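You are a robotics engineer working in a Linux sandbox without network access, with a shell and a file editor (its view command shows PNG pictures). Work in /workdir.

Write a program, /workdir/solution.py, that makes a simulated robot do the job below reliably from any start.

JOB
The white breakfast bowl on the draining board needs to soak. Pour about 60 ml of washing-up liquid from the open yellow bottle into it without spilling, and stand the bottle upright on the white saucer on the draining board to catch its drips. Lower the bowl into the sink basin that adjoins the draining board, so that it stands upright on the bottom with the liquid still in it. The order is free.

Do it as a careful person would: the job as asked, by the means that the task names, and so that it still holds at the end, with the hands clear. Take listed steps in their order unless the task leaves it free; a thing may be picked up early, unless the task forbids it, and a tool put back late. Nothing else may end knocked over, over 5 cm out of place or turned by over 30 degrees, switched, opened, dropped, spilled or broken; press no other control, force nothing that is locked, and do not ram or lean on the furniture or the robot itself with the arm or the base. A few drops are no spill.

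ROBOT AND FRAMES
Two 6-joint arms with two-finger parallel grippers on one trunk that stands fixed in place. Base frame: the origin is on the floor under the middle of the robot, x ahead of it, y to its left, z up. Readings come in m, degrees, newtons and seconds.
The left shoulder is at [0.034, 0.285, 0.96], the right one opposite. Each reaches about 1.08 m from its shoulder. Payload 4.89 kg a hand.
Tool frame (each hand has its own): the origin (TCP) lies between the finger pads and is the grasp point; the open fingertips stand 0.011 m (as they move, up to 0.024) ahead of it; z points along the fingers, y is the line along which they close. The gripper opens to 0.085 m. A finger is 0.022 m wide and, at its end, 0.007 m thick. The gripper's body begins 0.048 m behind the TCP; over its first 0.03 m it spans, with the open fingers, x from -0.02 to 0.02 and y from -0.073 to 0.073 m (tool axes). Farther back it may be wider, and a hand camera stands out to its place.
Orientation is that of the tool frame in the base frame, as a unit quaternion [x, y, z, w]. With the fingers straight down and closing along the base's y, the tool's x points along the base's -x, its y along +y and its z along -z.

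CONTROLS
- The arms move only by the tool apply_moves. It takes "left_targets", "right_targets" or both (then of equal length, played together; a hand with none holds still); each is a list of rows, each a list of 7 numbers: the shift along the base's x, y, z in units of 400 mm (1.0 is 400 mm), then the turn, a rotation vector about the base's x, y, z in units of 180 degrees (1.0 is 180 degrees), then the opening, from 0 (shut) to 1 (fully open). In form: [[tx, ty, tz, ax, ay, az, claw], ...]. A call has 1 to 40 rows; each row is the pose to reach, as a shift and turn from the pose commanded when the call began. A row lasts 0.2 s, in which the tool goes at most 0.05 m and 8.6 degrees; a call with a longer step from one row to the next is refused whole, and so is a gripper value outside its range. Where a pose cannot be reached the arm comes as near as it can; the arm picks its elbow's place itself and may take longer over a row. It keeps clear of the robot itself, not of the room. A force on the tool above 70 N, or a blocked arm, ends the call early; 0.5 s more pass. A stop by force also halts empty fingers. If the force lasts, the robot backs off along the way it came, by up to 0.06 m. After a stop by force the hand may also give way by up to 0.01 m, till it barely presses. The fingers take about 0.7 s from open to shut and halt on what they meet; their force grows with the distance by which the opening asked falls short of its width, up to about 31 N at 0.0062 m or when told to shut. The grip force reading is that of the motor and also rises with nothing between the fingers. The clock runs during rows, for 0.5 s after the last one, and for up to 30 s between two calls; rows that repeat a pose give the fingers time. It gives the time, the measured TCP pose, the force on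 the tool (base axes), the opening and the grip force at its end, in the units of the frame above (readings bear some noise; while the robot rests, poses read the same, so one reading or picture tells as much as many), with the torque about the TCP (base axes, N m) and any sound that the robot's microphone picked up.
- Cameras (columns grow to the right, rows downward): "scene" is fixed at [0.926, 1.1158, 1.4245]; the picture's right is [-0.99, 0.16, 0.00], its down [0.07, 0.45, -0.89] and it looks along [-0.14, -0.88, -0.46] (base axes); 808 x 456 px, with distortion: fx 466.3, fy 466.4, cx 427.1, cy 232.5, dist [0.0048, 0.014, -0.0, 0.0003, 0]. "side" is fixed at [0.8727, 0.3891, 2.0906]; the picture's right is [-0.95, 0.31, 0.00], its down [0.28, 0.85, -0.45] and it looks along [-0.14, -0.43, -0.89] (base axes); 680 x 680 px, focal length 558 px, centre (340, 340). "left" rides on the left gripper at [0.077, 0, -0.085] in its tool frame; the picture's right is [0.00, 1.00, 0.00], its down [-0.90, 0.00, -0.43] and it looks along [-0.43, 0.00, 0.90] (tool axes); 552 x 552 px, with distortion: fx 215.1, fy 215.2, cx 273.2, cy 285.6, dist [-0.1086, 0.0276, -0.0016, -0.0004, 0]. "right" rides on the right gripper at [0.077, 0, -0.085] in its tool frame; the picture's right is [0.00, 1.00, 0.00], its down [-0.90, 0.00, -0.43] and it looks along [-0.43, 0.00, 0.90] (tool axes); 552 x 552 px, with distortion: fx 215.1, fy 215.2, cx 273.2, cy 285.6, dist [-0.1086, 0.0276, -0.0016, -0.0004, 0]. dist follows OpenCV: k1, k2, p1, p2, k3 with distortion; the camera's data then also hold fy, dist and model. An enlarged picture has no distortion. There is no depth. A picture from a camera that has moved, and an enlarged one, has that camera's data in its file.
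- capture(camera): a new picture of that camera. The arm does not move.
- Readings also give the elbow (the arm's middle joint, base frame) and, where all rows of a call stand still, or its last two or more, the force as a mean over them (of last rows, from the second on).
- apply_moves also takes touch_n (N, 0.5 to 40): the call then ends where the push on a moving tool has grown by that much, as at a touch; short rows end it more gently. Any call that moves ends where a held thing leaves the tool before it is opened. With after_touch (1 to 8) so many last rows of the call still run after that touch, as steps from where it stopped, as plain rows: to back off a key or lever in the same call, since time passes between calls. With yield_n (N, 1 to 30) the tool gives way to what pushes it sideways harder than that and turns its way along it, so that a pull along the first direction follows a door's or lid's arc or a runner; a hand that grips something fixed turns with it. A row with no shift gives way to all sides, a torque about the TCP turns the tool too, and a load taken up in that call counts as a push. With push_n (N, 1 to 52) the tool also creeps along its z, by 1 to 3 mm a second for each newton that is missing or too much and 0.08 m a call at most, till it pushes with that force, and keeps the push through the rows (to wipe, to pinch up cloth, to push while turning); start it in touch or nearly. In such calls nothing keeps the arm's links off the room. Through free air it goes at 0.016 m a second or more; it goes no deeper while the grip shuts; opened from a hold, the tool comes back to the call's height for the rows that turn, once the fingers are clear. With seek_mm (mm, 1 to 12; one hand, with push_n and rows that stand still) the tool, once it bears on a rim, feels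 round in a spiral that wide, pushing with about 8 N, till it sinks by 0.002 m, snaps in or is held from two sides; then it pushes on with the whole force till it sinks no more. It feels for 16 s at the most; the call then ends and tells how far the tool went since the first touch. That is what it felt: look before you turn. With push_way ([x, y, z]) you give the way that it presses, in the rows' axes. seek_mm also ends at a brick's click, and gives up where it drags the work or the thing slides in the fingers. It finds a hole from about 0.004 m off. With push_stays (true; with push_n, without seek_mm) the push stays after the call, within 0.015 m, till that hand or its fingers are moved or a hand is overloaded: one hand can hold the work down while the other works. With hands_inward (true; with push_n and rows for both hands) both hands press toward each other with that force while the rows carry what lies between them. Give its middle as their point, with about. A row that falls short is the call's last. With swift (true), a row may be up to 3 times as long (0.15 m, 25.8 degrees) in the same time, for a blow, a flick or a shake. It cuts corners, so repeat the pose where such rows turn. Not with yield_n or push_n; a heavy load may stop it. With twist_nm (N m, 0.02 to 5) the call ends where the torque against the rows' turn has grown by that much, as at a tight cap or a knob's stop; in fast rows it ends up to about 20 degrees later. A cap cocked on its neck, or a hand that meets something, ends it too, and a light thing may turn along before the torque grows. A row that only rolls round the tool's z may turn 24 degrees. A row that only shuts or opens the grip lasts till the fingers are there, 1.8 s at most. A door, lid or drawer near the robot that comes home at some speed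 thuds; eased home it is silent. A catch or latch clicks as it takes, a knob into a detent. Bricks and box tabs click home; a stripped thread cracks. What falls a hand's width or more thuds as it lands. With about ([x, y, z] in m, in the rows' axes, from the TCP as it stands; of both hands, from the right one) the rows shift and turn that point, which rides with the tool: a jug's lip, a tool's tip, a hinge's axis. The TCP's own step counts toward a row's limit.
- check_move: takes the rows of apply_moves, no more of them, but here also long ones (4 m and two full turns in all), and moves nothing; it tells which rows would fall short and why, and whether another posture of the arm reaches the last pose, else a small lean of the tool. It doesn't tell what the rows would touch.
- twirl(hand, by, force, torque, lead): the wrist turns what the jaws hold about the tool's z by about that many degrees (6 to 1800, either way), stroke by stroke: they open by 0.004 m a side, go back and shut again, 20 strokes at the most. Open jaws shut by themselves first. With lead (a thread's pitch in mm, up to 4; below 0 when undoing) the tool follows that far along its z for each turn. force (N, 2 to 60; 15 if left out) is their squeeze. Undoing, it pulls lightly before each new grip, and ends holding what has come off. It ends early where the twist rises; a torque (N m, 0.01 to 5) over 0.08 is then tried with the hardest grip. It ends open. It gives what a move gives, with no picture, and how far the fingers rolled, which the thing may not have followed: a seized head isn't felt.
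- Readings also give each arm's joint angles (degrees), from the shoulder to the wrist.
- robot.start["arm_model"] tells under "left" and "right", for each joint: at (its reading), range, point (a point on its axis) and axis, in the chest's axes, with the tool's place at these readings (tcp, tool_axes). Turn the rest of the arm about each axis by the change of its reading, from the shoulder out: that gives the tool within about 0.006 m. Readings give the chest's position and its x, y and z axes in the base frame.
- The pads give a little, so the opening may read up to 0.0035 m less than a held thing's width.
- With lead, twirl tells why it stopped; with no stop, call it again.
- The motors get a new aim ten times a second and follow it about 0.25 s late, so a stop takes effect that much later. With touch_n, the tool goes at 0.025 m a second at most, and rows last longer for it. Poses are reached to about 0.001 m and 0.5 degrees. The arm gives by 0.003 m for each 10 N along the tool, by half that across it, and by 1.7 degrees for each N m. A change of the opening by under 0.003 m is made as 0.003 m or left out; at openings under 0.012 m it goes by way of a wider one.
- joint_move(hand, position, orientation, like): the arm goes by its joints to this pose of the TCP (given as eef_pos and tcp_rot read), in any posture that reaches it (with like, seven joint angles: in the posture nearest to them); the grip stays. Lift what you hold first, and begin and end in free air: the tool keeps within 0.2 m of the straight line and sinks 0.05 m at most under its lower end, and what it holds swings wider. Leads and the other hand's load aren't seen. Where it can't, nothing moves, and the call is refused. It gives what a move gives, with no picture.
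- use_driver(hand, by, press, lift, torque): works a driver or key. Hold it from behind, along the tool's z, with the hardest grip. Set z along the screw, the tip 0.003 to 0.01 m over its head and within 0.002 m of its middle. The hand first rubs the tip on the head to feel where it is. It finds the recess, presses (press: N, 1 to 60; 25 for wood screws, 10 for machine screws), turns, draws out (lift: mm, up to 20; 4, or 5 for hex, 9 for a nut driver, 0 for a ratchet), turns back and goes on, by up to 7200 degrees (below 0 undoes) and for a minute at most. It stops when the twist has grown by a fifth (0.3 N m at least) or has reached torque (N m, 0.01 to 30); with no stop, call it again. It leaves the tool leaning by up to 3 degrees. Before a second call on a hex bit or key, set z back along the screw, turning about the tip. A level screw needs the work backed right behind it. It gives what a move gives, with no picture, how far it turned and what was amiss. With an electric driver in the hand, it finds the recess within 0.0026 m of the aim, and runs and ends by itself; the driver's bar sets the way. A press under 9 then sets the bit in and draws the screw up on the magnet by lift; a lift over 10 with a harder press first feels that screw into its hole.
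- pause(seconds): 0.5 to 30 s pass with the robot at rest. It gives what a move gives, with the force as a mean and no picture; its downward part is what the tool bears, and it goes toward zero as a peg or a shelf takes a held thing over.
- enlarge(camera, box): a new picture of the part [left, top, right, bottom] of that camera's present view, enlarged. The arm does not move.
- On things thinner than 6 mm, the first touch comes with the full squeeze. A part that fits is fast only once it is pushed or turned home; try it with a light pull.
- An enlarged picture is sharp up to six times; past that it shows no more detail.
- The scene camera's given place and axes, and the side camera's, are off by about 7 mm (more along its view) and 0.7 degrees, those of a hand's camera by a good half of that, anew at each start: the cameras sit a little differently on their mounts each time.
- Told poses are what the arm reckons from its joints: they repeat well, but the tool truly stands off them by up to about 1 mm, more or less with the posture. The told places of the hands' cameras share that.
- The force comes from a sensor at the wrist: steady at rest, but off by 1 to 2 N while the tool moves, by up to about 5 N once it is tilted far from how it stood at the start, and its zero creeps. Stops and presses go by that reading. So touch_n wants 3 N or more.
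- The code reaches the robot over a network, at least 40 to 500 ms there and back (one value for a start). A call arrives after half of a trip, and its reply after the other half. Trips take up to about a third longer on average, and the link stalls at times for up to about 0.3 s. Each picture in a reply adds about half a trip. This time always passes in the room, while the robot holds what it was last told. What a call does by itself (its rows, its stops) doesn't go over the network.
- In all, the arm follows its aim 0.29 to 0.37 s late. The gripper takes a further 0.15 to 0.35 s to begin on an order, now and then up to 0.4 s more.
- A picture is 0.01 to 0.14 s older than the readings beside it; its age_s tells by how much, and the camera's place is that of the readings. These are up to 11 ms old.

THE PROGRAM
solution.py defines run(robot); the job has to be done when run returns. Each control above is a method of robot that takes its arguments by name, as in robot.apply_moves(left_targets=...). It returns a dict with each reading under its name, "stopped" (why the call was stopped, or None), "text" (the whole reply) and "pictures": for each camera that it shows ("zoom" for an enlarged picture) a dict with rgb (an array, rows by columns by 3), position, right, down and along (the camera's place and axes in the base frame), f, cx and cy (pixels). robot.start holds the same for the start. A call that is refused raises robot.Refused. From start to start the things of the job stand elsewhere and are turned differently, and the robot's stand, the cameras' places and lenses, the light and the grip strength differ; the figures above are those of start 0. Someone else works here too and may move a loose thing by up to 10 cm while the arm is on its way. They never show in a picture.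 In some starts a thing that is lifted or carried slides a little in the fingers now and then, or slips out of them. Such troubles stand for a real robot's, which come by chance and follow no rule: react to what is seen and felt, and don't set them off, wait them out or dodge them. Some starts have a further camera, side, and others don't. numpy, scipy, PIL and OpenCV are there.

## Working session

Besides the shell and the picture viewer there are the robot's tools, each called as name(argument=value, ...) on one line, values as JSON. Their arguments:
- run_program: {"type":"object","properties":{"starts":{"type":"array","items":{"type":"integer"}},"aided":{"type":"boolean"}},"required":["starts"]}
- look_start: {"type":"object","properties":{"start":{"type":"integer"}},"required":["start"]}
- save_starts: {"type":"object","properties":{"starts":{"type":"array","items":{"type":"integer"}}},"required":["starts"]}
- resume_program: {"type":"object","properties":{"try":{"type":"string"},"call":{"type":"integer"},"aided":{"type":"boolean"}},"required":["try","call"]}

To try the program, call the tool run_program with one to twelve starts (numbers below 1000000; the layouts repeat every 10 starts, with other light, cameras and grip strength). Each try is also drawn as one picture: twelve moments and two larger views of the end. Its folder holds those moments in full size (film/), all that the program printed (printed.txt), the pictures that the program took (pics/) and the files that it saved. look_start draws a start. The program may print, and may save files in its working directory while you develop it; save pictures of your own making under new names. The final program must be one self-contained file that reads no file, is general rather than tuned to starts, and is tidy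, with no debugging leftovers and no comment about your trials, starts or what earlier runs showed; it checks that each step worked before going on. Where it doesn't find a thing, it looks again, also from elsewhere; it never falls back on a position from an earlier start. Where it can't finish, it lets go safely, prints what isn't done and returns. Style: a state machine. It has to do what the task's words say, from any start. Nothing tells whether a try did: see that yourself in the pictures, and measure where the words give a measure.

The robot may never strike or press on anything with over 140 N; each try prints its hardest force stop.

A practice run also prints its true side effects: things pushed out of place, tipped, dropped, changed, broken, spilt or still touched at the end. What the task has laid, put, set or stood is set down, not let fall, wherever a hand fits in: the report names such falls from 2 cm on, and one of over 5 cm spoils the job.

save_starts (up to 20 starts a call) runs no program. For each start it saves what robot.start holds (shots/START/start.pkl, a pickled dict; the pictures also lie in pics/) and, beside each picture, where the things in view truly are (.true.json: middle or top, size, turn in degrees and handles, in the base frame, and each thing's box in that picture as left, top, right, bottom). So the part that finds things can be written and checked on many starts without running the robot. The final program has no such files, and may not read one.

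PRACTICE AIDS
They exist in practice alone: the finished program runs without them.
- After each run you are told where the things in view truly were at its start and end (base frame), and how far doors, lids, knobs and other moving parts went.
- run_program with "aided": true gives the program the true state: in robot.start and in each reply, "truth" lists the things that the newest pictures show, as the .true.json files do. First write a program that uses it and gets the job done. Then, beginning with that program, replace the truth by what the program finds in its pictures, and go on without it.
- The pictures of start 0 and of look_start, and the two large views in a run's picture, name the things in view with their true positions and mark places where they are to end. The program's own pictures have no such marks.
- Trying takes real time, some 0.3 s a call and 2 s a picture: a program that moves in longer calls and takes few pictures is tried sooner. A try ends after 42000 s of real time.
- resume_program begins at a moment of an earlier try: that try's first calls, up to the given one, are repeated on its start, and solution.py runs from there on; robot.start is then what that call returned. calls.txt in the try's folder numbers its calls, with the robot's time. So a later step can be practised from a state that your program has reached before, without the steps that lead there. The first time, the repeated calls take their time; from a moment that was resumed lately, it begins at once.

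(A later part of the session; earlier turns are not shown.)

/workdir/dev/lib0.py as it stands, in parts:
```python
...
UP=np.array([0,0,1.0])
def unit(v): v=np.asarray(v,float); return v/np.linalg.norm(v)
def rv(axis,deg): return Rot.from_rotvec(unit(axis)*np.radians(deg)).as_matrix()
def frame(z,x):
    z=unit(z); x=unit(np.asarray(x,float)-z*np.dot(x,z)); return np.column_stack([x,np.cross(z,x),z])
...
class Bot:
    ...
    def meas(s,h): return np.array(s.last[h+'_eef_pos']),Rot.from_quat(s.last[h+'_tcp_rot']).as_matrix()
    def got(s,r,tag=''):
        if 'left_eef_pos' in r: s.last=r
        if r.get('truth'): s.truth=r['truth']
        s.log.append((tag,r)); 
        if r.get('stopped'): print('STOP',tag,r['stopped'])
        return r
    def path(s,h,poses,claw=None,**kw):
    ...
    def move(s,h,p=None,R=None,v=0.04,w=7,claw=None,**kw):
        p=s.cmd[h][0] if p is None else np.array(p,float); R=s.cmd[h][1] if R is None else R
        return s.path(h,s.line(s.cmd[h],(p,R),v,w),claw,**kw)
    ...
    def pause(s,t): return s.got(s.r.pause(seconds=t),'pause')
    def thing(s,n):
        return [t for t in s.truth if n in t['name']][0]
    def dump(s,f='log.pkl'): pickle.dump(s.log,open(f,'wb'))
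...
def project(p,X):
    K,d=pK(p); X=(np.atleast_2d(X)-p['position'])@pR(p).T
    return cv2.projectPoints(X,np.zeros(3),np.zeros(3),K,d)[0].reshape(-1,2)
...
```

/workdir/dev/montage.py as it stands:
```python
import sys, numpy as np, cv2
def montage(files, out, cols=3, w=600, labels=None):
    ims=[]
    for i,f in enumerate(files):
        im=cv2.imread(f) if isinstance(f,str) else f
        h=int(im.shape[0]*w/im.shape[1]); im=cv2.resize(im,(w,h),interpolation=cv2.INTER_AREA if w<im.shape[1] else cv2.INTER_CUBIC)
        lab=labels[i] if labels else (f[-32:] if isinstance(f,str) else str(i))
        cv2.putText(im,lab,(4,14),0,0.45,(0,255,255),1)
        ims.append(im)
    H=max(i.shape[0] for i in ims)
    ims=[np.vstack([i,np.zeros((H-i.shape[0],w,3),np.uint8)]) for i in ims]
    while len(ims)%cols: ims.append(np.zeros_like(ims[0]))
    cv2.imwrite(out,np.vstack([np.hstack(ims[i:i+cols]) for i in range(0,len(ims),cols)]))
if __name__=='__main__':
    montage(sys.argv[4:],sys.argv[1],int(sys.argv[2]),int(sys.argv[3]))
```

```bash
cd /workdir && cat >> dev/lib0.py <<'E'
def boxof(p,X,pad=0):
    uv=project(p,X); lo=uv.min(0)-pad; hi=uv.max(0)+pad; c=(lo+hi)/2; h=(hi-lo).max()/2
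    H,W=p['rgb'].shape[:2]
    return [int(max(0,c[0]-h)),int(max(0,c[1]-h)),int(min(W,c[0]+h)),int(min(H,c[1]+h))]
def circle(c,r,n=24):
    a=np.linspace(0,2*np.pi,n,endpoint=False); return np.asarray(c)+r*np.c_[np.cos(a),np.sin(a),0*a]
CAMP=np.array([0.077,0,-0.085]); CAMR=np.array([[0,1,0],[-0.903,0,-0.4295],[-0.4295,0,0.903]])
def campic(b,h):
    p,R=b.meas(h); d=dict(f=215.1,fy=215.2,cx=273.2,cy=285.6,dist=[-0.1086,0.0276,-0.0016,-0.0004,0],rgb=np.zeros((552,552,3)))
    d['position']=p+R@CAMP; d['right'],d['down'],d['along']=CAMR@R.T; return d
def lookpose(cam,target,top,above=0):
    """camera at cam, target `above` degrees over the optical axis, picture top toward `top`"""
    a=unit(np.asarray(target)-cam); R=frame(a,top); R=R@rv([0,1,0],25.44-above)
    return cam-R@CAMP,R
E
cat > dev/e4.py <<'E'
def run(robot):
    b=Bot(robot); b.pause(0.5); b=Bot2(b)
    try:
        bw=np.array([0.697,-0.044,0.913]); sc=np.array([0.983,-0.074,0.891])
        R0=frame([1,0,0],UP); RS=frame([0.94,0.34,0],UP)
        st=dict(h=0.14)
        def pose(th,lip):
            R=rv([-1,0,0],th)@R0
            return lip-R@np.array([0.299-st['h'],0,0]),R
        tgt=np.array([0.697,-0.055,0.995])
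        def tiltpath(a,z):
            out=[]
            for th in np.linspace(a,z,22):
                l=tgt.copy(); s=np.sin(np.radians(min(th,88)))
                l[1]=tgt[1]-0.16*(1-s); l[2]=0.995+0.285*np.cos(np.radians(min(th,88)))**1.0-0.01*s
                out.append(pose(th,l+[0,0,0.01*s-0.285*np.cos(np.radians(88))*s]))
            return out
        def watch(off,top):
            p,R=lookpose(bw+off,bw,top,12); b.move('left',p,R,w=8)
        def zoom(tag):
            t=time.time()
            r=b.got(robot.enlarge(camera='left',box=boxof(campic(b,'left'),circle(bw+0.032*UP,0.075))),'zoom '+tag); print(tag,'zoom took',time.time()-t, r['pictures']['zoom']['rgb'].shape,r['pictures']['zoom']['f'])
        def weigh(n):
            b.move('right',sc+[0,0,st['h']+0.09],RS,v=0.03); b.move('right',sc+[0,0,st['h']+0.012],v=0.02)
            r=b.move('right',sc+[0,0,st['h']-0.01],v=0.003,touch_n=3)
            z=b.meas('right')[0][2]; print('touch',z,r['stopped'],r['right_ft_force'])
            base=np.array([sc[0],sc[1],z]); W=[]
            b.move('right',base+0.001*UP); b.move('right',claw=1)
            for i in range(n):
                b.move('right',base); b.move('right',claw=0); b.move('right',base+0.004*UP)
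                b.pause(0.5); f0=b.pause(1)['right_mean force'][2]
                b.move('right',claw=1); f1=b.pause(1)['right_mean force'][2]; W.append(f1-f0)
            print('weights',np.round(W,2),np.mean(W),b.thing('bottle'))
            b.move('right',sc+[0,0,0.14]); b.move('right',claw=0); st['h']=0.14
            b.move('right',sc+[0,0,0.24],v=0.02)
        def up():
            P=tiltpath(88,0); b.move('right',*P[0],w=4); b.path('right',P[1:])
        def down():
            P=tiltpath(0,88); b.move('right',*P[0],v=0.03); b.path('right',P[1:])
        def views(tag):
            watch([-0.02,0.08,0.2],[0,-1,0]); zoom(tag+' a')
            watch([0.08,0.05,0.19],[-0.5,-1,0]); zoom(tag+' b')
            watch([-0.10,0.02,0.19],[0.3,-1,0]); zoom(tag+' c')
            watch([-0.02,0.12,0.24],[0,-1,0])
        def flow(angles,n=8):
            for th in angles:
                r=b.path('right',[pose(th,tgt)]); out=[]
                for i in range(n):
                    r=b.pause(0.5); out.append(r['right_mean force'][2])
                print('flow',th,r['right_joint angles'][-1],r['right_tcp_rot'],r['time_s'],np.round(np.array(out)-out[0],2),b.thing('bottle')['tilt'])
        up(); weigh(6); views('L0')
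        watch([0.0,0.20,0.02],[0,0,1]); zoom('side'); watch([-0.02,0.12,0.24],[0,-1,0])
        down(); flow([91,91.5,92,92.4,92.8]); up(); weigh(6); views('L1')
        down(); flow([92,92.6,93,93.4]); up(); weigh(6); views('L2')
        down(); flow([93,93.6,94.4]); up(); weigh(6); views('L3')
        down(); flow([94.4,95.2,96.2]); up(); weigh(6); views('L4')
    finally:
        b.dump()
def Bot2(b):
    for h in ('left','right'): b.cmd[h]=b.meas(h)
    b.claw={'left':1,'right':0}
    return b
E
cat dev/lib0.py dev/e4.py > solution.py; python3 -c "
exec(open('dev/lib0.py').read())
p,R=lookpose(np.array([0.7,0.04,1.12]),[0.7,-0.04,0.913],[0,-1,0],12); print(p,R, CAMR@R.T)
p,R=lookpose(np.array([0.697,0.156,0.933]),[0.697,-0.044,0.913],[0,0,1],12); print(p,R, CAMR@R.T)
"
```

```text
[0.7    0.0552 1.0063] [[ 0.     -1.      0.    ]
 [-0.8234  0.     -0.5674]
 [ 0.5674  0.     -0.8234]] [[-1.      0.      0.    ]
 [ 0.      0.9873 -0.1587]
 [ 0.     -0.1587 -0.9873]]
[0.697  0.0614 0.8681] [[ 0.     -1.      0.    ]
 [ 0.1345  0.     -0.9909]
 [ 0.9909  0.      0.1345]] [[-1.      0.      0.    ]
 [ 0.      0.3041 -0.9526]
 [ 0.     -0.9526 -0.3041]]
```

```bash
cd /workdir && python3 - <<'E'
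s=open('dev/e4.py').read()
s=s.replace("""watch([0.0,0.20,0.02],[0,0,1]); zoom('side'); watch([-0.02,0.12,0.24],[0,-1,0])""","""b.got(robot.enlarge(camera='scene',box=[390,150,480,240]),'zoom scene')""")
s=s.replace("up(); weigh(6); views('L0')","watch([-0.02,0.14,0.26],[0,-1,0]); up(); weigh(6); views('L0')")
open('dev/e4.py','w').write(s)
E
cat dev/lib0.py dev/e4.py > solution.py
```

```text
(no output)
```

resume_program(try="runs/003_start0", call=52, aided=true)

```text
start 0: the program ran to its end; ended at 793 s after 441 calls; force stops 0; side effects: yellow soap is still touched; picture: runs/005_start0/film.png
truly, at the start (base frame, m): washing-up liquid bottle middle [0.928, -0.38, 1.03], turned 13.0 degrees; breakfast bowl middle [0.697, -0.044, 0.913], turned -72.0 degrees; saucer middle [0.983, -0.074, 0.888], turned -105.0 degrees; right sink bowl top [0.885, 0.365, 0.56], turned -90.0 degrees
truly, at the end (base frame, m): washing-up liquid bottle middle [0.993, -0.071, 1.137], turned 35.0 degrees; breakfast bowl middle [0.697, -0.044, 0.913], turned -72.0 degrees; saucer middle [0.986, -0.074, 0.888], turned -104.0 degrees; right sink bowl top [0.885, 0.365, 0.56], turned -90.0 degrees; sink standpipe middle [1.242, -0.028, 1.016], turned -90.0 degrees; sink standpipe middle [1.242, 0.039, 1.016], turned -90.0 degrees; washing-up liquid bottle cap middle [1.0, -0.35, 0.893], turned -90.0 degrees; sponge middle [1.165, -0.255, 1.484]
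e row's line, as far along as the tool got [2.9, 1.6, -2.9]
weights [ 4.61  4.25  4.52  3.48  4.6  -2.89] 3.095 {'name': 'washing-up liquid bottle', 'centre': [0.99, -0.071, 1.037], 'size': [0.078, 0.078, 0.298], 'yaw': 35.0, 'tilt': 1, 'foot_top_z': [0.888, 1.187]}
L2 a zoom took 1.5869178771972656 (552, 552, 3) 648.4
L2 b zoom took 1.6503877639770508 (552, 552, 3) 655.7
L2 c zoom took 1.6784987449645996 (552, 552, 3) 643.9
flow 93 -93.5 [0.487, 0.514, 0.482, 0.516] 531.8 [ 0.    0.   -0.03 -0.06 -0.05 -0.1  -0.12 -0.09] 94
flow 93.6 -93.5 [0.487, 0.514, 0.482, 0.516] 543.1 [ 0.    0.   -0.03 -0.02 -0.04 -0.03 -0.02 -0.04] 94
flow 94.4 -94.6 [0.48, 0.517, 0.479, 0.522] 554.5 [0.   0.02 0.05 0.05 0.04 0.07 0.06 0.03] 95
STOP move stopped in row 4 (right hand): the force on the tool changed by as much as was asked; the commanded pose now lies on the row's line, as far along as the tool got
touch 1.0399 stopped in row 4 (right hand): the force on the tool changed by as much as was asked; the commanded pose now lies on the row's line, as far along as the tool got [1.6, 1.4, -3.4]
weights [3.83 2.67 4.23 4.45 4.53 4.32] 4.005 {'name': 'washing-up liquid bottle', 'centre': [0.991, -0.072, 1.037], 'size': [0.078, 0.078, 0.298], 'yaw': 35.0, 'tilt': 1, 'foot_top_z': [0.888, 1.187]}
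L3 a zoom took 1.583275318145752 (552, 552, 3) 643.9
L3 b zoom took 1.6427299976348877 (552, 552, 3) 655.7
L3 c zoom took 1.4845776557922363 (552, 552, 3) 648.1
flow 94.4 -94.3 [0.483, 0.519, 0.479, 0.518] 672.1 [ 0.    0.02  0.04  0.02 -0.01 -0.03 -0.06 -0.07] 94
flow 95.2 -95.2 [0.478, 0.523, 0.474, 0.523] 683.5 [ 0.    0.06  0.05 -0.01  0.   -0.01  0.   -0.04] 95
flow 96.2 -96.2 [0.474, 0.526, 0.47, 0.526] 694.9 [0.   0.01 0.04 0.02 0.01 0.01 0.05 0.03] 96
STOP move stopped in row 7 (right hand): the force on the tool changed by as much as was asked; the commanded pose now lies on the row's line, as far along as the tool got
touch 1.0316 stopped in row 7 (right hand): the force on the tool changed by as much as was asked; the commanded pose now lies on the row's line, as far along as the tool got [1.5, 1.5, -5.8]
weights [4.57 4.04 3.34 4.36 3.67 3.58] 3.926666666666667 {'name': 'washing-up liquid bottle', 'centre': [0.992, -0.071, 1.038], 'size': [0.078, 0.078, 0.298], 'yaw': 35.0, 'tilt': 1, 'foot_top_z': [0.887, 1.188]}
L4 a zoom took 1.6964170932769775 (552, 552, 3) 644.2
L4 b zoom took 1.6334288120269775 (552, 552, 3) 655.7
L4 c zoom took 2.3643996715545654 (552, 552, 3) 643.9
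```

```bash
cd /workdir; grep -v STOP runs/005_start0/printed.txt | sed 's/stopped in row.*got//' | cut -c1-220; python3 - <<'E'
import glob,sys; sys.path.insert(0,'dev')
from montage import montage
f=sorted(glob.glob('runs/005_start0/pics/*zoom*.png')); print(len(f))
montage(f,'view/a.png',6,320)
E
```

```text
touch 1.0323  [2.9, 1.6, -6.4]
weights [ 4.66  5.92 -2.22  5.07  6.33  6.11] 4.3116666666666665 {'name': 'washing-up liquid bottle', 'centre': [0.988, -0.073, 1.037], 'size': [0.078, 0.078, 0.298], 'yaw': 35.0, 'tilt': 0, 'foot_top_z': [0.888, 1.186]}
L0 a zoom took 1.4388132095336914 (552, 552, 3) 644.2
L0 b zoom took 1.3933289051055908 (552, 552, 3) 656.4
L0 c zoom took 1.2720041275024414 (552, 552, 3) 647.5
flow 91 -91.1 [0.496, 0.506, 0.494, 0.504] 215.1 [0.   0.08 0.12 0.07 0.07 0.11 0.12 0.16] 91
flow 91.5 -91.4 [0.495, 0.507, 0.492, 0.505] 226.5 [ 0.    0.01 -0.01 -0.04 -0.05  0.01 -0.01 -0.02] 91
flow 92 -91.9 [0.492, 0.508, 0.492, 0.508] 237.8 [ 0.   -0.01  0.    0.02 -0.01 -0.05 -0.05 -0.01] 92
flow 92.4 -92.4 [0.49, 0.511, 0.489, 0.51] 249.3 [0.   0.01 0.01 0.01 0.   0.05 0.01 0.01] 92
flow 92.8 -92.7 [0.489, 0.514, 0.486, 0.51] 260.7 [ 0.   -0.02 -0.02 -0.03 -0.03  0.    0.03  0.03] 93
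touch 1.037  [1.5, 1.8, -5.4]
weights [5.29 6.01 5.41 5.72 5.19 5.11] 5.454999999999999 {'name': 'washing-up liquid bottle', 'centre': [0.99, -0.072, 1.037], 'size': [0.078, 0.078, 0.298], 'yaw': 35.0, 'tilt': 1, 'foot_top_z': [0.888, 1.187]}
L1 a zoom took 1.7365496158599854 (552, 552, 3) 648.1
L1 b zoom took 1.6613519191741943 (552, 552, 3) 655.7
L1 c zoom took 1.50907564163208 (552, 552, 3) 643.9
flow 92 -91.7 [0.492, 0.51, 0.492, 0.506] 380.4 [0.   0.15 0.24 0.33 0.39 0.44 0.49 0.57] 92
flow 92.6 -92.3 [0.489, 0.51, 0.492, 0.509] 391.8 [ 0.   -0.01  0.04  0.08  0.1   0.11  0.13  0.19] 92
flow 93 -92.6 [0.488, 0.512, 0.489, 0.51] 403.2 [0.   0.02 0.07 0.1  0.14 0.13 0.14 0.22] 93
flow 93.4 -93.0 [0.487, 0.515, 0.487, 0.511] 414.6 [0.   0.04 0.09 0.1  0.1  0.1  0.13 0.14] 93
touch 1.044  [2.9, 1.6, -2.9]
weights [ 4.61  4.25  4.52  3.48  4.6  -2.89] 3.095 {'name': 'washing-up liquid bottle', 'centre': [0.99, -0.071, 1.037], 'size': [0.078, 0.078, 0.298], 'yaw': 35.0, 'tilt': 1, 'foot_top_z': [0.888, 1.187]}
L2 a zoom took 1.5869178771972656 (552, 552, 3) 648.4
L2 b zoom took 1.6503877639770508 (552, 552, 3) 655.7
L2 c zoom took 1.6784987449645996 (552, 552, 3) 643.9
flow 93 -93.5 [0.487, 0.514, 0.482, 0.516] 531.8 [ 0.    0.   -0.03 -0.06 -0.05 -0.1  -0.12 -0.09] 94
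flow 93.6 -93.5 [0.487, 0.514, 0.482, 0.516] 543.1 [ 0.    0.   -0.03 -0.02 -0.04 -0.03 -0.02 -0.04] 94
flow 94.4 -94.6 [0.48, 0.517, 0.479, 0.522] 554.5 [0.   0.02 0.05 0.05 0.04 0.07 0.06 0.03] 95
touch 1.0399  [1.6, 1.4, -3.4]
weights [3.83 2.67 4.23 4.45 4.53 4.32] 4.005 {'name': 'washing-up liquid bottle', 'centre': [0.991, -0.072, 1.037], 'size': [0.078, 0.078, 0.298], 'yaw': 35.0, 'tilt': 1, 'foot_top_z': [0.888, 1.187]}
L3 a zoom took 1.583275318145752 (552, 552, 3) 643.9
L3 b zoom took 1.6427299976348877 (552, 552, 3) 655.7
L3 c zoom took 1.4845776557922363 (552, 552, 3) 648.1
flow 94.4 -94.3 [0.483, 0.519, 0.479, 0.518] 672.1 [ 0.    0.02  0.04  0.02 -0.01 -0.03 -0.06 -0.07] 94
flow 95.2 -95.2 [0.478, 0.523, 0.474, 0.523] 683.5 [ 0.    0.06  0.05 -0.01  0.   -0.01  0.   -0.04] 95
flow 96.2 -96.2 [0.474, 0.526, 0.47, 0.526] 694.9 [0.   0.01 0.04 0.02 0.01 0.01 0.05 0.03] 96
touch 1.0316  [1.5, 1.5, -5.8]
weights [4.57 4.04 3.34 4.36 3.67 3.58] 3.926666666666667 {'name': 'washing-up liquid bottle', 'centre': [0.992, -0.071, 1.038], 'size': [0.078, 0.078, 0.298], 'yaw': 35.0, 'tilt': 1, 'foot_top_z': [0.887, 1.188]}
L4 a zoom took 1.6964170932769775 (552, 552, 3) 644.2
L4 b zoom took 1.6334288120269775 (552, 552, 3) 655.7
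L4 c zoom took 2.3643996715545654 (552, 552, 3) 643.9
16
```

View /workdir/view/a.png

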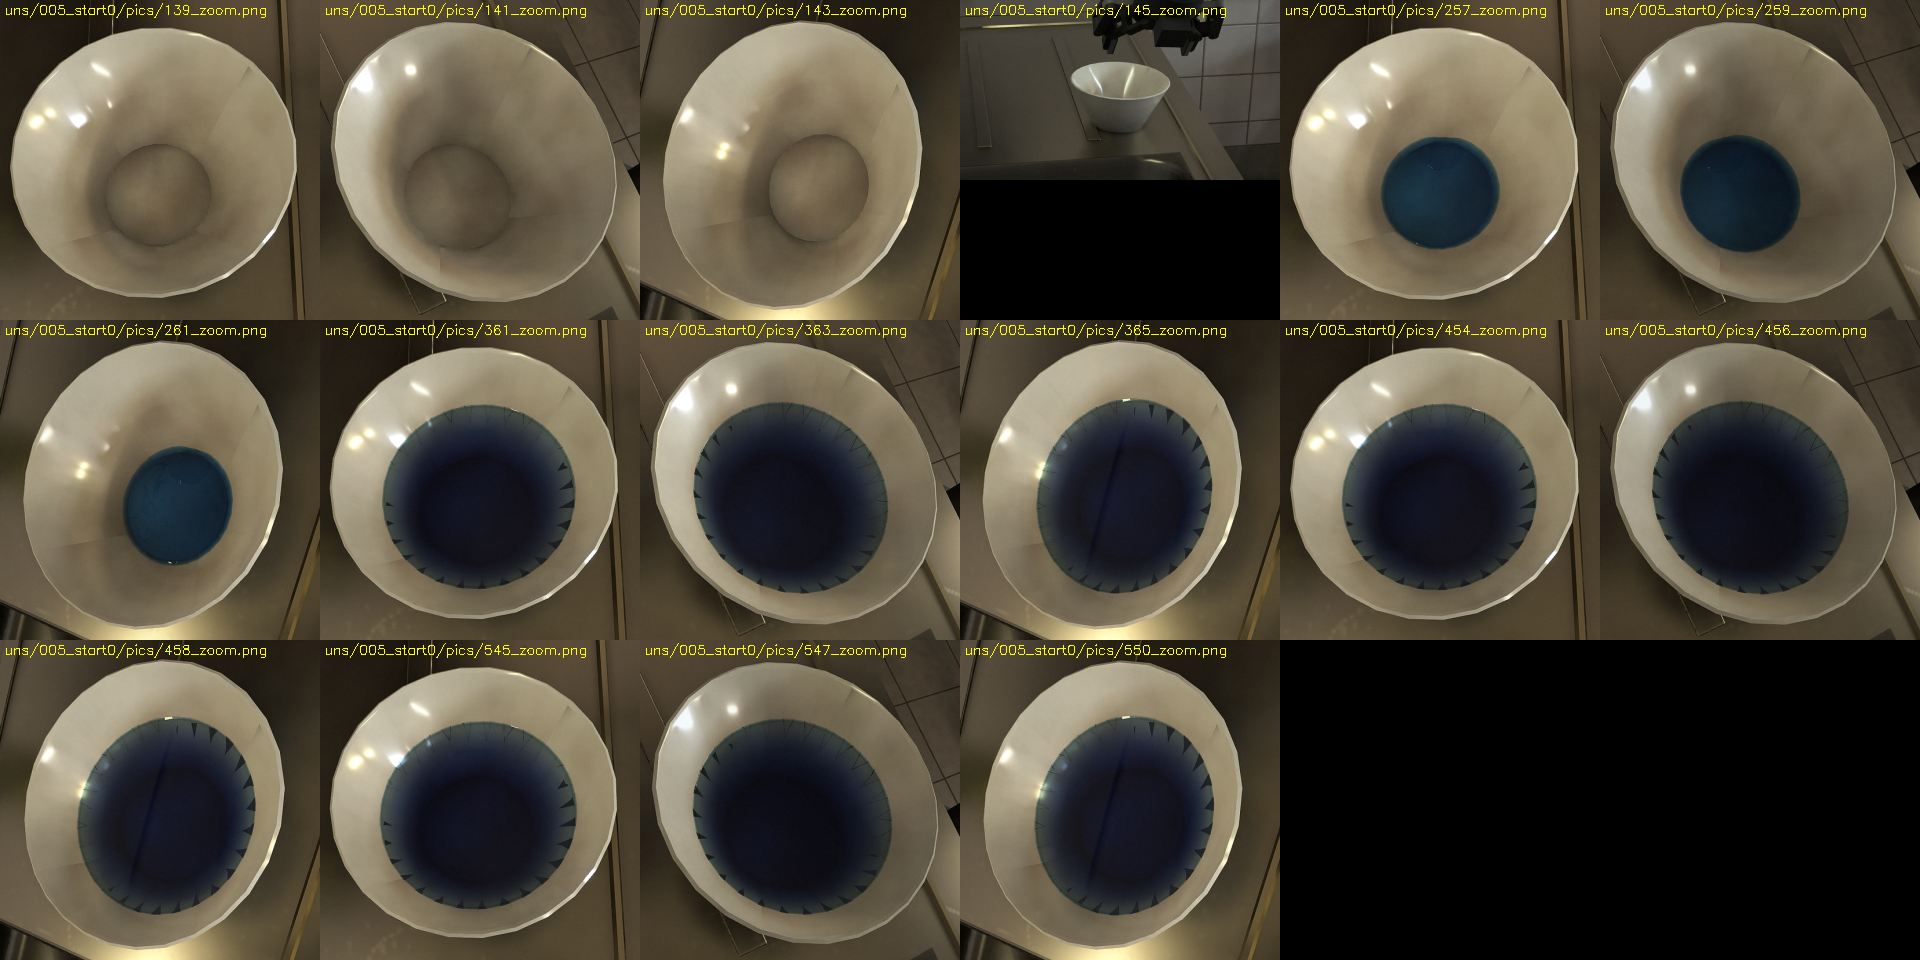

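```bash
cd /workdir
ls -l --time-style=full-iso runs/005_start0 runs/005_start0/pics/*.png runs/004_start0 runs/004_start0/pics/*.png | awk '{print $7,$9}' | cut -c1-8,19-; ls -l --time-style=full-iso view/a.png solution.py
```

```text
00:00:00 runs/004_start0/pics/072_left.png
00:00:00 runs/004_start0/pics/076_left.png
00:00:00 runs/004_start0/pics/080_left.png
00:00:00 runs/004_start0/pics/084_left.png
00:00:00 runs/004_start0/pics/087_left.png
00:00:00 runs/004_start0/pics/091_left.png
00:00:00 runs/004_start0/pics/094_left.png
00:00:00 runs/004_start0/pics/098_left.png
00:00:00 runs/004_start0/pics/101_left.png
00:00:00 runs/005_start0/pics/139_zoom.png
00:00:00 runs/005_start0/pics/141_zoom.png
00:00:00 runs/005_start0/pics/143_zoom.png
00:00:00 runs/005_start0/pics/145_zoom.png
00:00:00 runs/005_start0/pics/257_zoom.png
00:00:00 runs/005_start0/pics/259_zoom.png
00:00:00 runs/005_start0/pics/261_zoom.png
00:00:00 runs/005_start0/pics/361_zoom.png
00:00:00 runs/005_start0/pics/363_zoom.png
00:00:00 runs/005_start0/pics/365_zoom.png
00:00:00 runs/005_start0/pics/454_zoom.png
00:00:00 runs/005_start0/pics/456_zoom.png
00:00:00 runs/005_start0/pics/458_zoom.png
00:00:00 runs/005_start0/pics/545_zoom.png
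00:00:00 runs/005_start0/pics/547_zoom.png
00:00:00 runs/005_start0/pics/550_zoom.png
 
 
 
00:00:00 calls.txt
01:39:19 film
00:00:00 film.png
01:32:42 log.pkl
01:32:42 pics
01:32:42 printed.txt
01:00:29 solution.py
 
 
 
00:00:00 calls.txt
05:38:05 film
00:00:00 film.png
05:36:54 log.pkl
05:36:46 pics
05:36:46 printed.txt
01:57:15 solution.py
-rw-r--r-- 1 agent agent    8975 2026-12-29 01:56:26.075338943 +0000 solution.py
-rw-r--r-- 1 agent agent 1944545 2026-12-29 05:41:54.431833394 +0000 view/a.png
```

View /workdir/runs/005_start0/film.png

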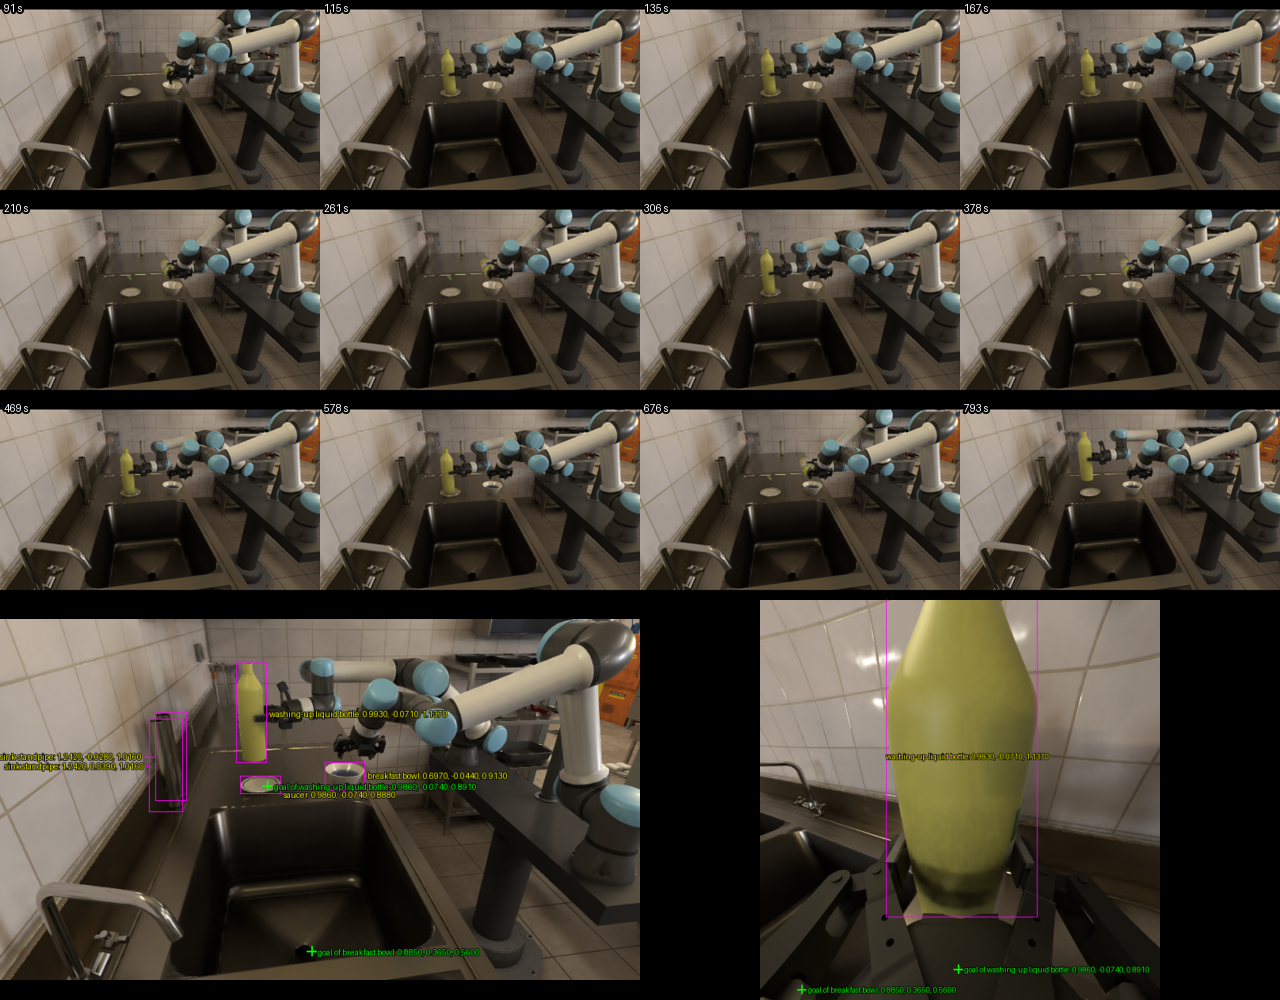

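```bash
cd /workdir
python3 - <<'E'
import cv2,numpy as np
out=[]
for i,h in((0,'left'),(2,'right'),(5,'right'),(9,'left')):
    im=cv2.imread(f'shots/{i}/pics/000_{h}.png')[290:552]
    im=(255*(im/255.)**0.55).astype(np.uint8)
    out.append(cv2.resize(im,None,fx=1.8,fy=1.8,interpolation=cv2.INTER_CUBIC))
cv2.imwrite('view/a.png',np.vstack([np.hstack(out[:2]),np.hstack(out[2:])]))
E
```

```text
(no output)
```

View /workdir/view/a.png

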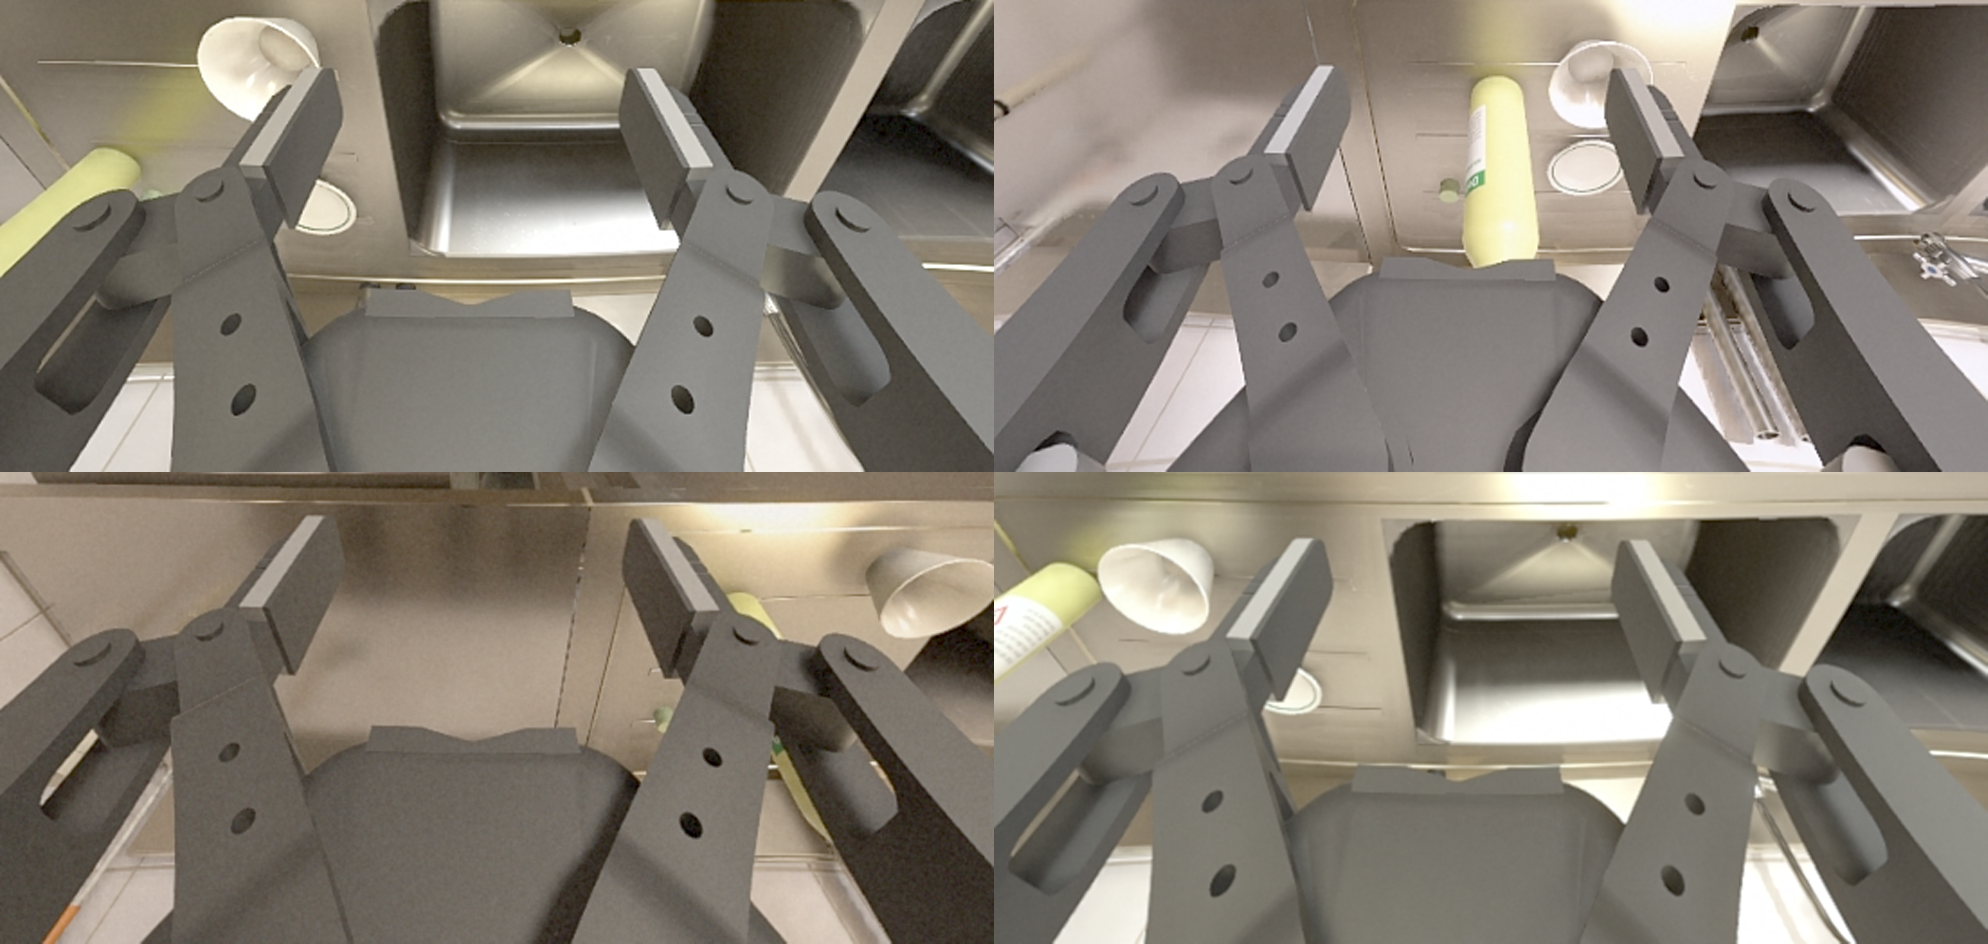

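```bash
mkdir -p /workdir/src && cd /workdir && cat > src/10_geometry.py <<'E'
# ---------------------------------------------------------------- geometry

UP = np.array([0.0, 0.0, 1.0])


def unit(v):
    v = np.asarray(v, float)
    return v / np.linalg.norm(v, axis=-1, keepdims=True)


def level(v):
    """The horizontal part of v, as a unit vector."""
    return unit([v[0], v[1], 0.0])


def heading(degrees):
    return np.array([np.cos(np.radians(degrees)), np.sin(np.radians(degrees)), 0.0])


def turn(axis, degrees):
    return Rotation.from_rotvec(unit(axis) * np.radians(degrees)).as_matrix()


def angle_between(a, b):
    return float(np.degrees(np.arccos(np.clip(unit(a) @ unit(b), -1, 1))))


def axes_from(z, x):
    """Rotation matrix with the given z axis, its x axis as near to x as can be."""
    z = unit(z)
    x = unit(np.asarray(x, float) - z * np.dot(x, z))
    return np.column_stack([x, np.cross(z, x), z])


@dataclass
class Pose:
    p: np.ndarray
    R: np.ndarray

    def __matmul__(self, other):
        return Pose(self.p + self.R @ other.p, self.R @ other.R)

    def inverse(self):
        return Pose(-self.R.T @ self.p, self.R.T)

    def carry(self, points):
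        return np.asarray(points, float) @ self.R.T + self.p

    def shifted(self, by):
        return Pose(self.p + np.asarray(by, float), self.R)

    def nudged(self, d):
        """Shifted by d[:3] and turned by the rotation vector d[3:], both in its own axes."""
        return self @ Pose(np.asarray(d[:3]), Rotation.from_rotvec(d[3:6]).as_matrix())

    def toward(self, other, share):
        spin = Rotation.from_matrix(other.R @ self.R.T).as_rotvec()
        return Pose(self.p + share * (other.p - self.p), Rotation.from_rotvec(share * spin).as_matrix() @ self.R)

    def gap(self, other):
        """Distance (m) and angle (degrees) to another pose."""
        spin = Rotation.from_matrix(other.R @ self.R.T).magnitude()
        return float(np.linalg.norm(other.p - self.p)), float(np.degrees(spin))

    @property
    def axis(self):
        return self.R[:, 2]


def standing_at(point):
    return Pose(np.asarray(point, float), np.eye(3))


def ring(radius, height=0.0, count=72):
    """Points on a level circle round the origin, and their outward directions."""
    a = np.linspace(0, 2 * np.pi, count, endpoint=False)
    outward = np.column_stack([np.cos(a), np.sin(a), np.zeros(count)])
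    return outward * np.reshape(radius, (-1, 1)) + height * UP, outward


E
cat > dev/pre.py <<'E'
import pickle,glob,json,sys,time,os
from dataclasses import dataclass
import cv2, numpy as np
from scipy.optimize import least_squares
from scipy.spatial.transform import Rotation
np.set_printoptions(precision=4, suppress=True, linewidth=200)
sys.path.insert(0,'/workdir/dev')
from montage import montage
E
cat > dev/t_fing.py <<'E'
exec(open('dev/pre.py').read()); exec(open('src/10_geometry.py').read())
pics=[]
for i in range(20):
    s=pickle.load(open(f'shots/{i}/start.pkl','rb'))
    for h in('left','right'):
        p=s['pictures'][h]; pics.append(p)
CAM=Pose(np.array([0.077,0,-0.085]),axes_from([-0.43,0,0.903],[0,1,0]))
p0=pics[0]; K=np.array([[p0['f'],0,p0['cx']],[0,p0['fy'],p0['cy']],[0,0,1]]); D=p0['dist']
def proj(d,X):
    c=CAM.nudged(d); Y=(X-c.p)@c.R
    return cv2.projectPoints(Y,np.zeros(3),np.zeros(3),K,D)[0].reshape(-1,2)
def back(uv,x):
    n=cv2.undistortPointsIter(np.array(uv,float).reshape(-1,1,2),K,D,None,None,(3,50,1e-9)).reshape(-1,2)
    v=np.c_[n,np.ones(len(n))]@CAM.R.T
    return CAM.p+v*((x-CAM.p[0])/v[:,0])[:,None]
def samp(im,uv): return cv2.remap(im,uv[...,0].astype(np.float32),uv[...,1].astype(np.float32),cv2.INTER_LINEAR,borderMode=cv2.BORDER_REPLICATE)
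# rough hole places from the first picture
uv=np.array([[231,324],[703,326],[243,399],[682,399]])/1.8+[0,290]
print(back(uv,0.0195)); print(back(np.array([[305,68],[324,68],[241,165],[265,165],[637,68],[653,68],[688,167],[713,167],[342,110],[297,225]])/1.8+[0,290],0.011))
print(proj(np.zeros(6),np.array([[0.011,-0.0426,0.011],[0.011,-0.0426,-0.0265],[0.011,0.0426,0.011],[0.011,0.0426,-0.0265],[-0.011,-0.0426,0.011]]))-[0,290])
E
python3 dev/t_fing.py
```

```text
[[ 0.0195 -0.0333 -0.0632]
 [ 0.0195  0.0269 -0.0632]
 [ 0.0195 -0.0277 -0.0699]
 [ 0.0195  0.0212 -0.0698]]
[[ 0.011  -0.0535  0.0029]
 [ 0.011  -0.0479  0.0031]
 [ 0.011  -0.053  -0.0316]
 [ 0.011  -0.0477 -0.0313]
 [ 0.011   0.0414  0.0032]
 [ 0.011   0.0461  0.0031]
 [ 0.011   0.041  -0.0314]
 [ 0.011   0.0464 -0.0317]
 [ 0.011  -0.0368 -0.0139]
 [ 0.011  -0.0351 -0.0441]]
[[194.9043  29.2156]
 [165.3424  82.6438]
 [351.4205  29.1953]
 [380.8846  82.5672]
 [201.2352  60.0359]]
```

```bash
cd /workdir && cat >> dev/t_fing.py <<'E'
def model(g):
    xs,yi,yo,zn,zf=g[:5]; holes=[]; segs=[]
    for s in(-1,1):
        holes+= [[g[5],s*g[6],g[7]],[g[5],s*g[8],g[9]]]
        segs+=[([xs,s*yi,zn],[xs,s*yi,zf],[0,-s,0]),([xs,s*yo,zn],[xs,s*yo,zf],[0,s,0]),([xs,s*yi,zn],[xs,s*yo,zn],[0,0,-1])]
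    P=[];N=[]
    for a,b,n in segs:
        a=np.array(a);b=np.array(b); k=10 if n[2]==0 else 3
        for t in np.linspace(0.12,0.88,k) if k>3 else (0.3,0.5,0.7): P.append(a+t*(b-a)); N.append(n)
    return np.array(holes),np.array(P),np.array(N,float)
g=np.array([0.011,0.0426,0.0486,-0.0265,0.011,0.0195,0.029,-0.060,0.0235,-0.067])
from scipy import ndimage
def measure(p,g,d=None):
    L=np.log(p['rgb'].astype(np.float32).mean(2)+6)
    blob=cv2.GaussianBlur(L,(0,0),6)-cv2.GaussianBlur(L,(0,0),2.5); Ls=cv2.GaussianBlur(L,(0,0),0.8)
    H,P,N=model(g)
    if d is None:
        a=np.arange(-0.012,0.0121,0.0008); T=np.stack(np.meshgrid(a,a,a),-1).reshape(-1,3)
        def pr(X): return proj(np.zeros(6),(X[None]-T[:,None]).reshape(-1,3)).reshape(len(T),-1,2)
        sc=np.clip(samp(blob,pr(H)),-0.2,0.12).mean(1)/0.12+np.clip(samp(Ls,pr(P-0.0015*N))-samp(Ls,pr(P+0.0015*N)),-0.3,0.3).mean(1)/0.3
        d=np.r_[T[sc.argmax()]@CAM.R,0,0,0]; best=sc.max()
    else: best=0
    hu=[]
    for u in proj(d,H):
        x,y=np.round(u).astype(int); x=min(max(x,8),543); y=min(y,543); w=blob[y-7:y+8,x-7:x+8]; w=np.maximum(w-0.5*w.max(),0); c=ndimage.center_of_mass(w); hu.append([x-7+c[1],y-7+c[0]])
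    u=proj(d,P); 
    tang=proj(d,P+1e-4*np.cross(N,[1,0,0]))-u; n=unit(tang[:,::-1]*[1,-1]); n*=np.sign(((proj(d,P+1e-4*N)-u)*n).sum(1))[:,None]
    t=np.arange(-4,4.01,0.25); pf=samp(Ls,u[:,None]+t[None,:,None]*n[:,None]); gr=pf[:,:-4]-pf[:,4:]; k=gr.argmax(1)
    return d,np.array(hu),u+t[k+2][:,None]*n,n,gr.max(1)>0.08,best
def res(d,g,m):
    H,P,N=model(g); _,hu,e,n,ok,_=m
    r=np.r_[((proj(d,H)-hu)/0.7).ravel(),((proj(d,P)-e)*n).sum(1)/0.7*ok]
    return np.r_[np.sign(r)*np.sqrt(2*(np.sqrt(1+r*r)-1)),d[:3]/0.004,d[3:]/0.007]
M=[measure(p,g) for p in pics]; print(np.round([m[5] for m in M],2))
ds=np.array([m[0] for m in M]); g0=g.copy()
for it in range(3):
    def F(x):
        gg=x[:10]; dd=x[10:].reshape(-1,6)
        return np.r_[np.concatenate([res(d,gg,m) for d,m in zip(dd,M)]),(gg[:2]-g0[:2])/[0.0001,0.0001]]
    from scipy.sparse import lil_matrix
    n1=len(res(ds[0],g,M[0])); S=lil_matrix((n1*len(M)+2,10+6*len(M)),dtype=int); S[:,:10]=1
    for i in range(len(M)): S[i*n1:(i+1)*n1,10+6*i:16+6*i]=1
    r=least_squares(F,np.r_[g,ds.ravel()],jac_sparsity=S,x_scale=1e-3); g=r.x[:10]; ds=r.x[10:].reshape(-1,6)
    print(g*1000,np.sqrt(2*r.cost/len(r.fun)))
    M=[measure(p,g,d) for p,d in zip(pics,ds)]
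print('mean',ds.mean(0)*1000,'sd',ds.std(0)*1000); print(np.round(ds[:8]*1000,1))
print(np.round([np.abs(res(d,g,m)).mean() for d,m in zip(ds,M)],2))
ims=[]
for k in (0,5,11,18):
    im=(255*(pics[k]['rgb'][...,::-1]/255.)**0.55).astype(np.uint8); im=cv2.resize(im,None,fx=3,fy=3,interpolation=cv2.INTER_CUBIC)
    H,P,N=model(g)
    for u in proj(ds[k],np.r_[H,P]): cv2.circle(im,tuple(np.round((u+0.5)*3-0.5).astype(int)),2,(0,0,255),-1)
    ims.append(im[930:1620,330:1320])
cv2.imwrite('view/a.png',np.vstack([np.hstack(ims[:2]),np.hstack(ims[2:])]))
E
time python3 dev/t_fing.py | tail -22
```

```text
 [ 0.011  -0.0351 -0.0441]]
[[194.9043  29.2156]
 [165.3424  82.6438]
 [351.4205  29.1953]
 [380.8846  82.5672]
 [201.2352  60.0359]]
[1.83 1.85 1.88 1.81 1.78 1.8  1.92 1.79 1.81 1.84 1.93 1.85 1.85 1.94 1.81 1.86 1.91 1.8  1.93 1.91 1.8  1.8  1.9  1.84 1.85 1.85 1.92 1.91 1.91 1.81 1.91 1.94 1.74 1.88 1.87 1.89 1.8  1.86 1.87
 1.82]
[ 11.0608  42.6698  47.9895 -28.0969  28.7112  18.3354  29.0969 -58.393   23.5766 -64.9216] 0.6566458461440166
[ 11.0629  42.6718  47.9609 -28.3279  98.7365  17.3773  29.5587 -57.9631  23.9508 -64.5285] 0.71180547092015
[ 11.0692  42.6804  47.9931 -28.5051 424.3903  17.315   29.4768 -58.0109  23.8887 -64.5567] 0.6872015264415183
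mean [-0.1267  2.4988  1.1841 -0.2055  2.5209 -1.4481] sd [2.2877 2.5428 4.9533 6.7264 4.2055 3.3663]
[[ 2.8  1.   6.7  5.1  3.9 -2.8]
 [-1.9  2.3  2.  -6.6  7.2 -9.8]
 [ 1.6  3.5 -7.9  3.4 -3.6 -0.2]
 [-4.5  1.9  9.3 -7.9  8.8 -0.5]
 [ 0.1  3.3  4.1 -5.2  5.1  2. ]
 [ 2.8 -1.5 -3.4 -3.1 -1.9 -7.3]
 [-3.9  1.4  3.   1.   4.  -2. ]
 [-2.7 -0.4  5.6 -2.3  6.7 -4.6]]
[0.27 0.24 0.15 0.31 0.11 0.33 0.13 0.24 0.14 0.2  0.19 0.4  0.11 0.1  0.15 0.17 0.15 0.64 0.15 0.15 0.23 0.14 0.13 0.08 0.2  0.16 0.15 0.19 0.14 0.23 0.14 0.23 0.5  0.36 0.1  0.17 0.14 0.12 0.2
 0.12]
real	1m0.942s
user	0m57.812s
sys	0m14.053s
```

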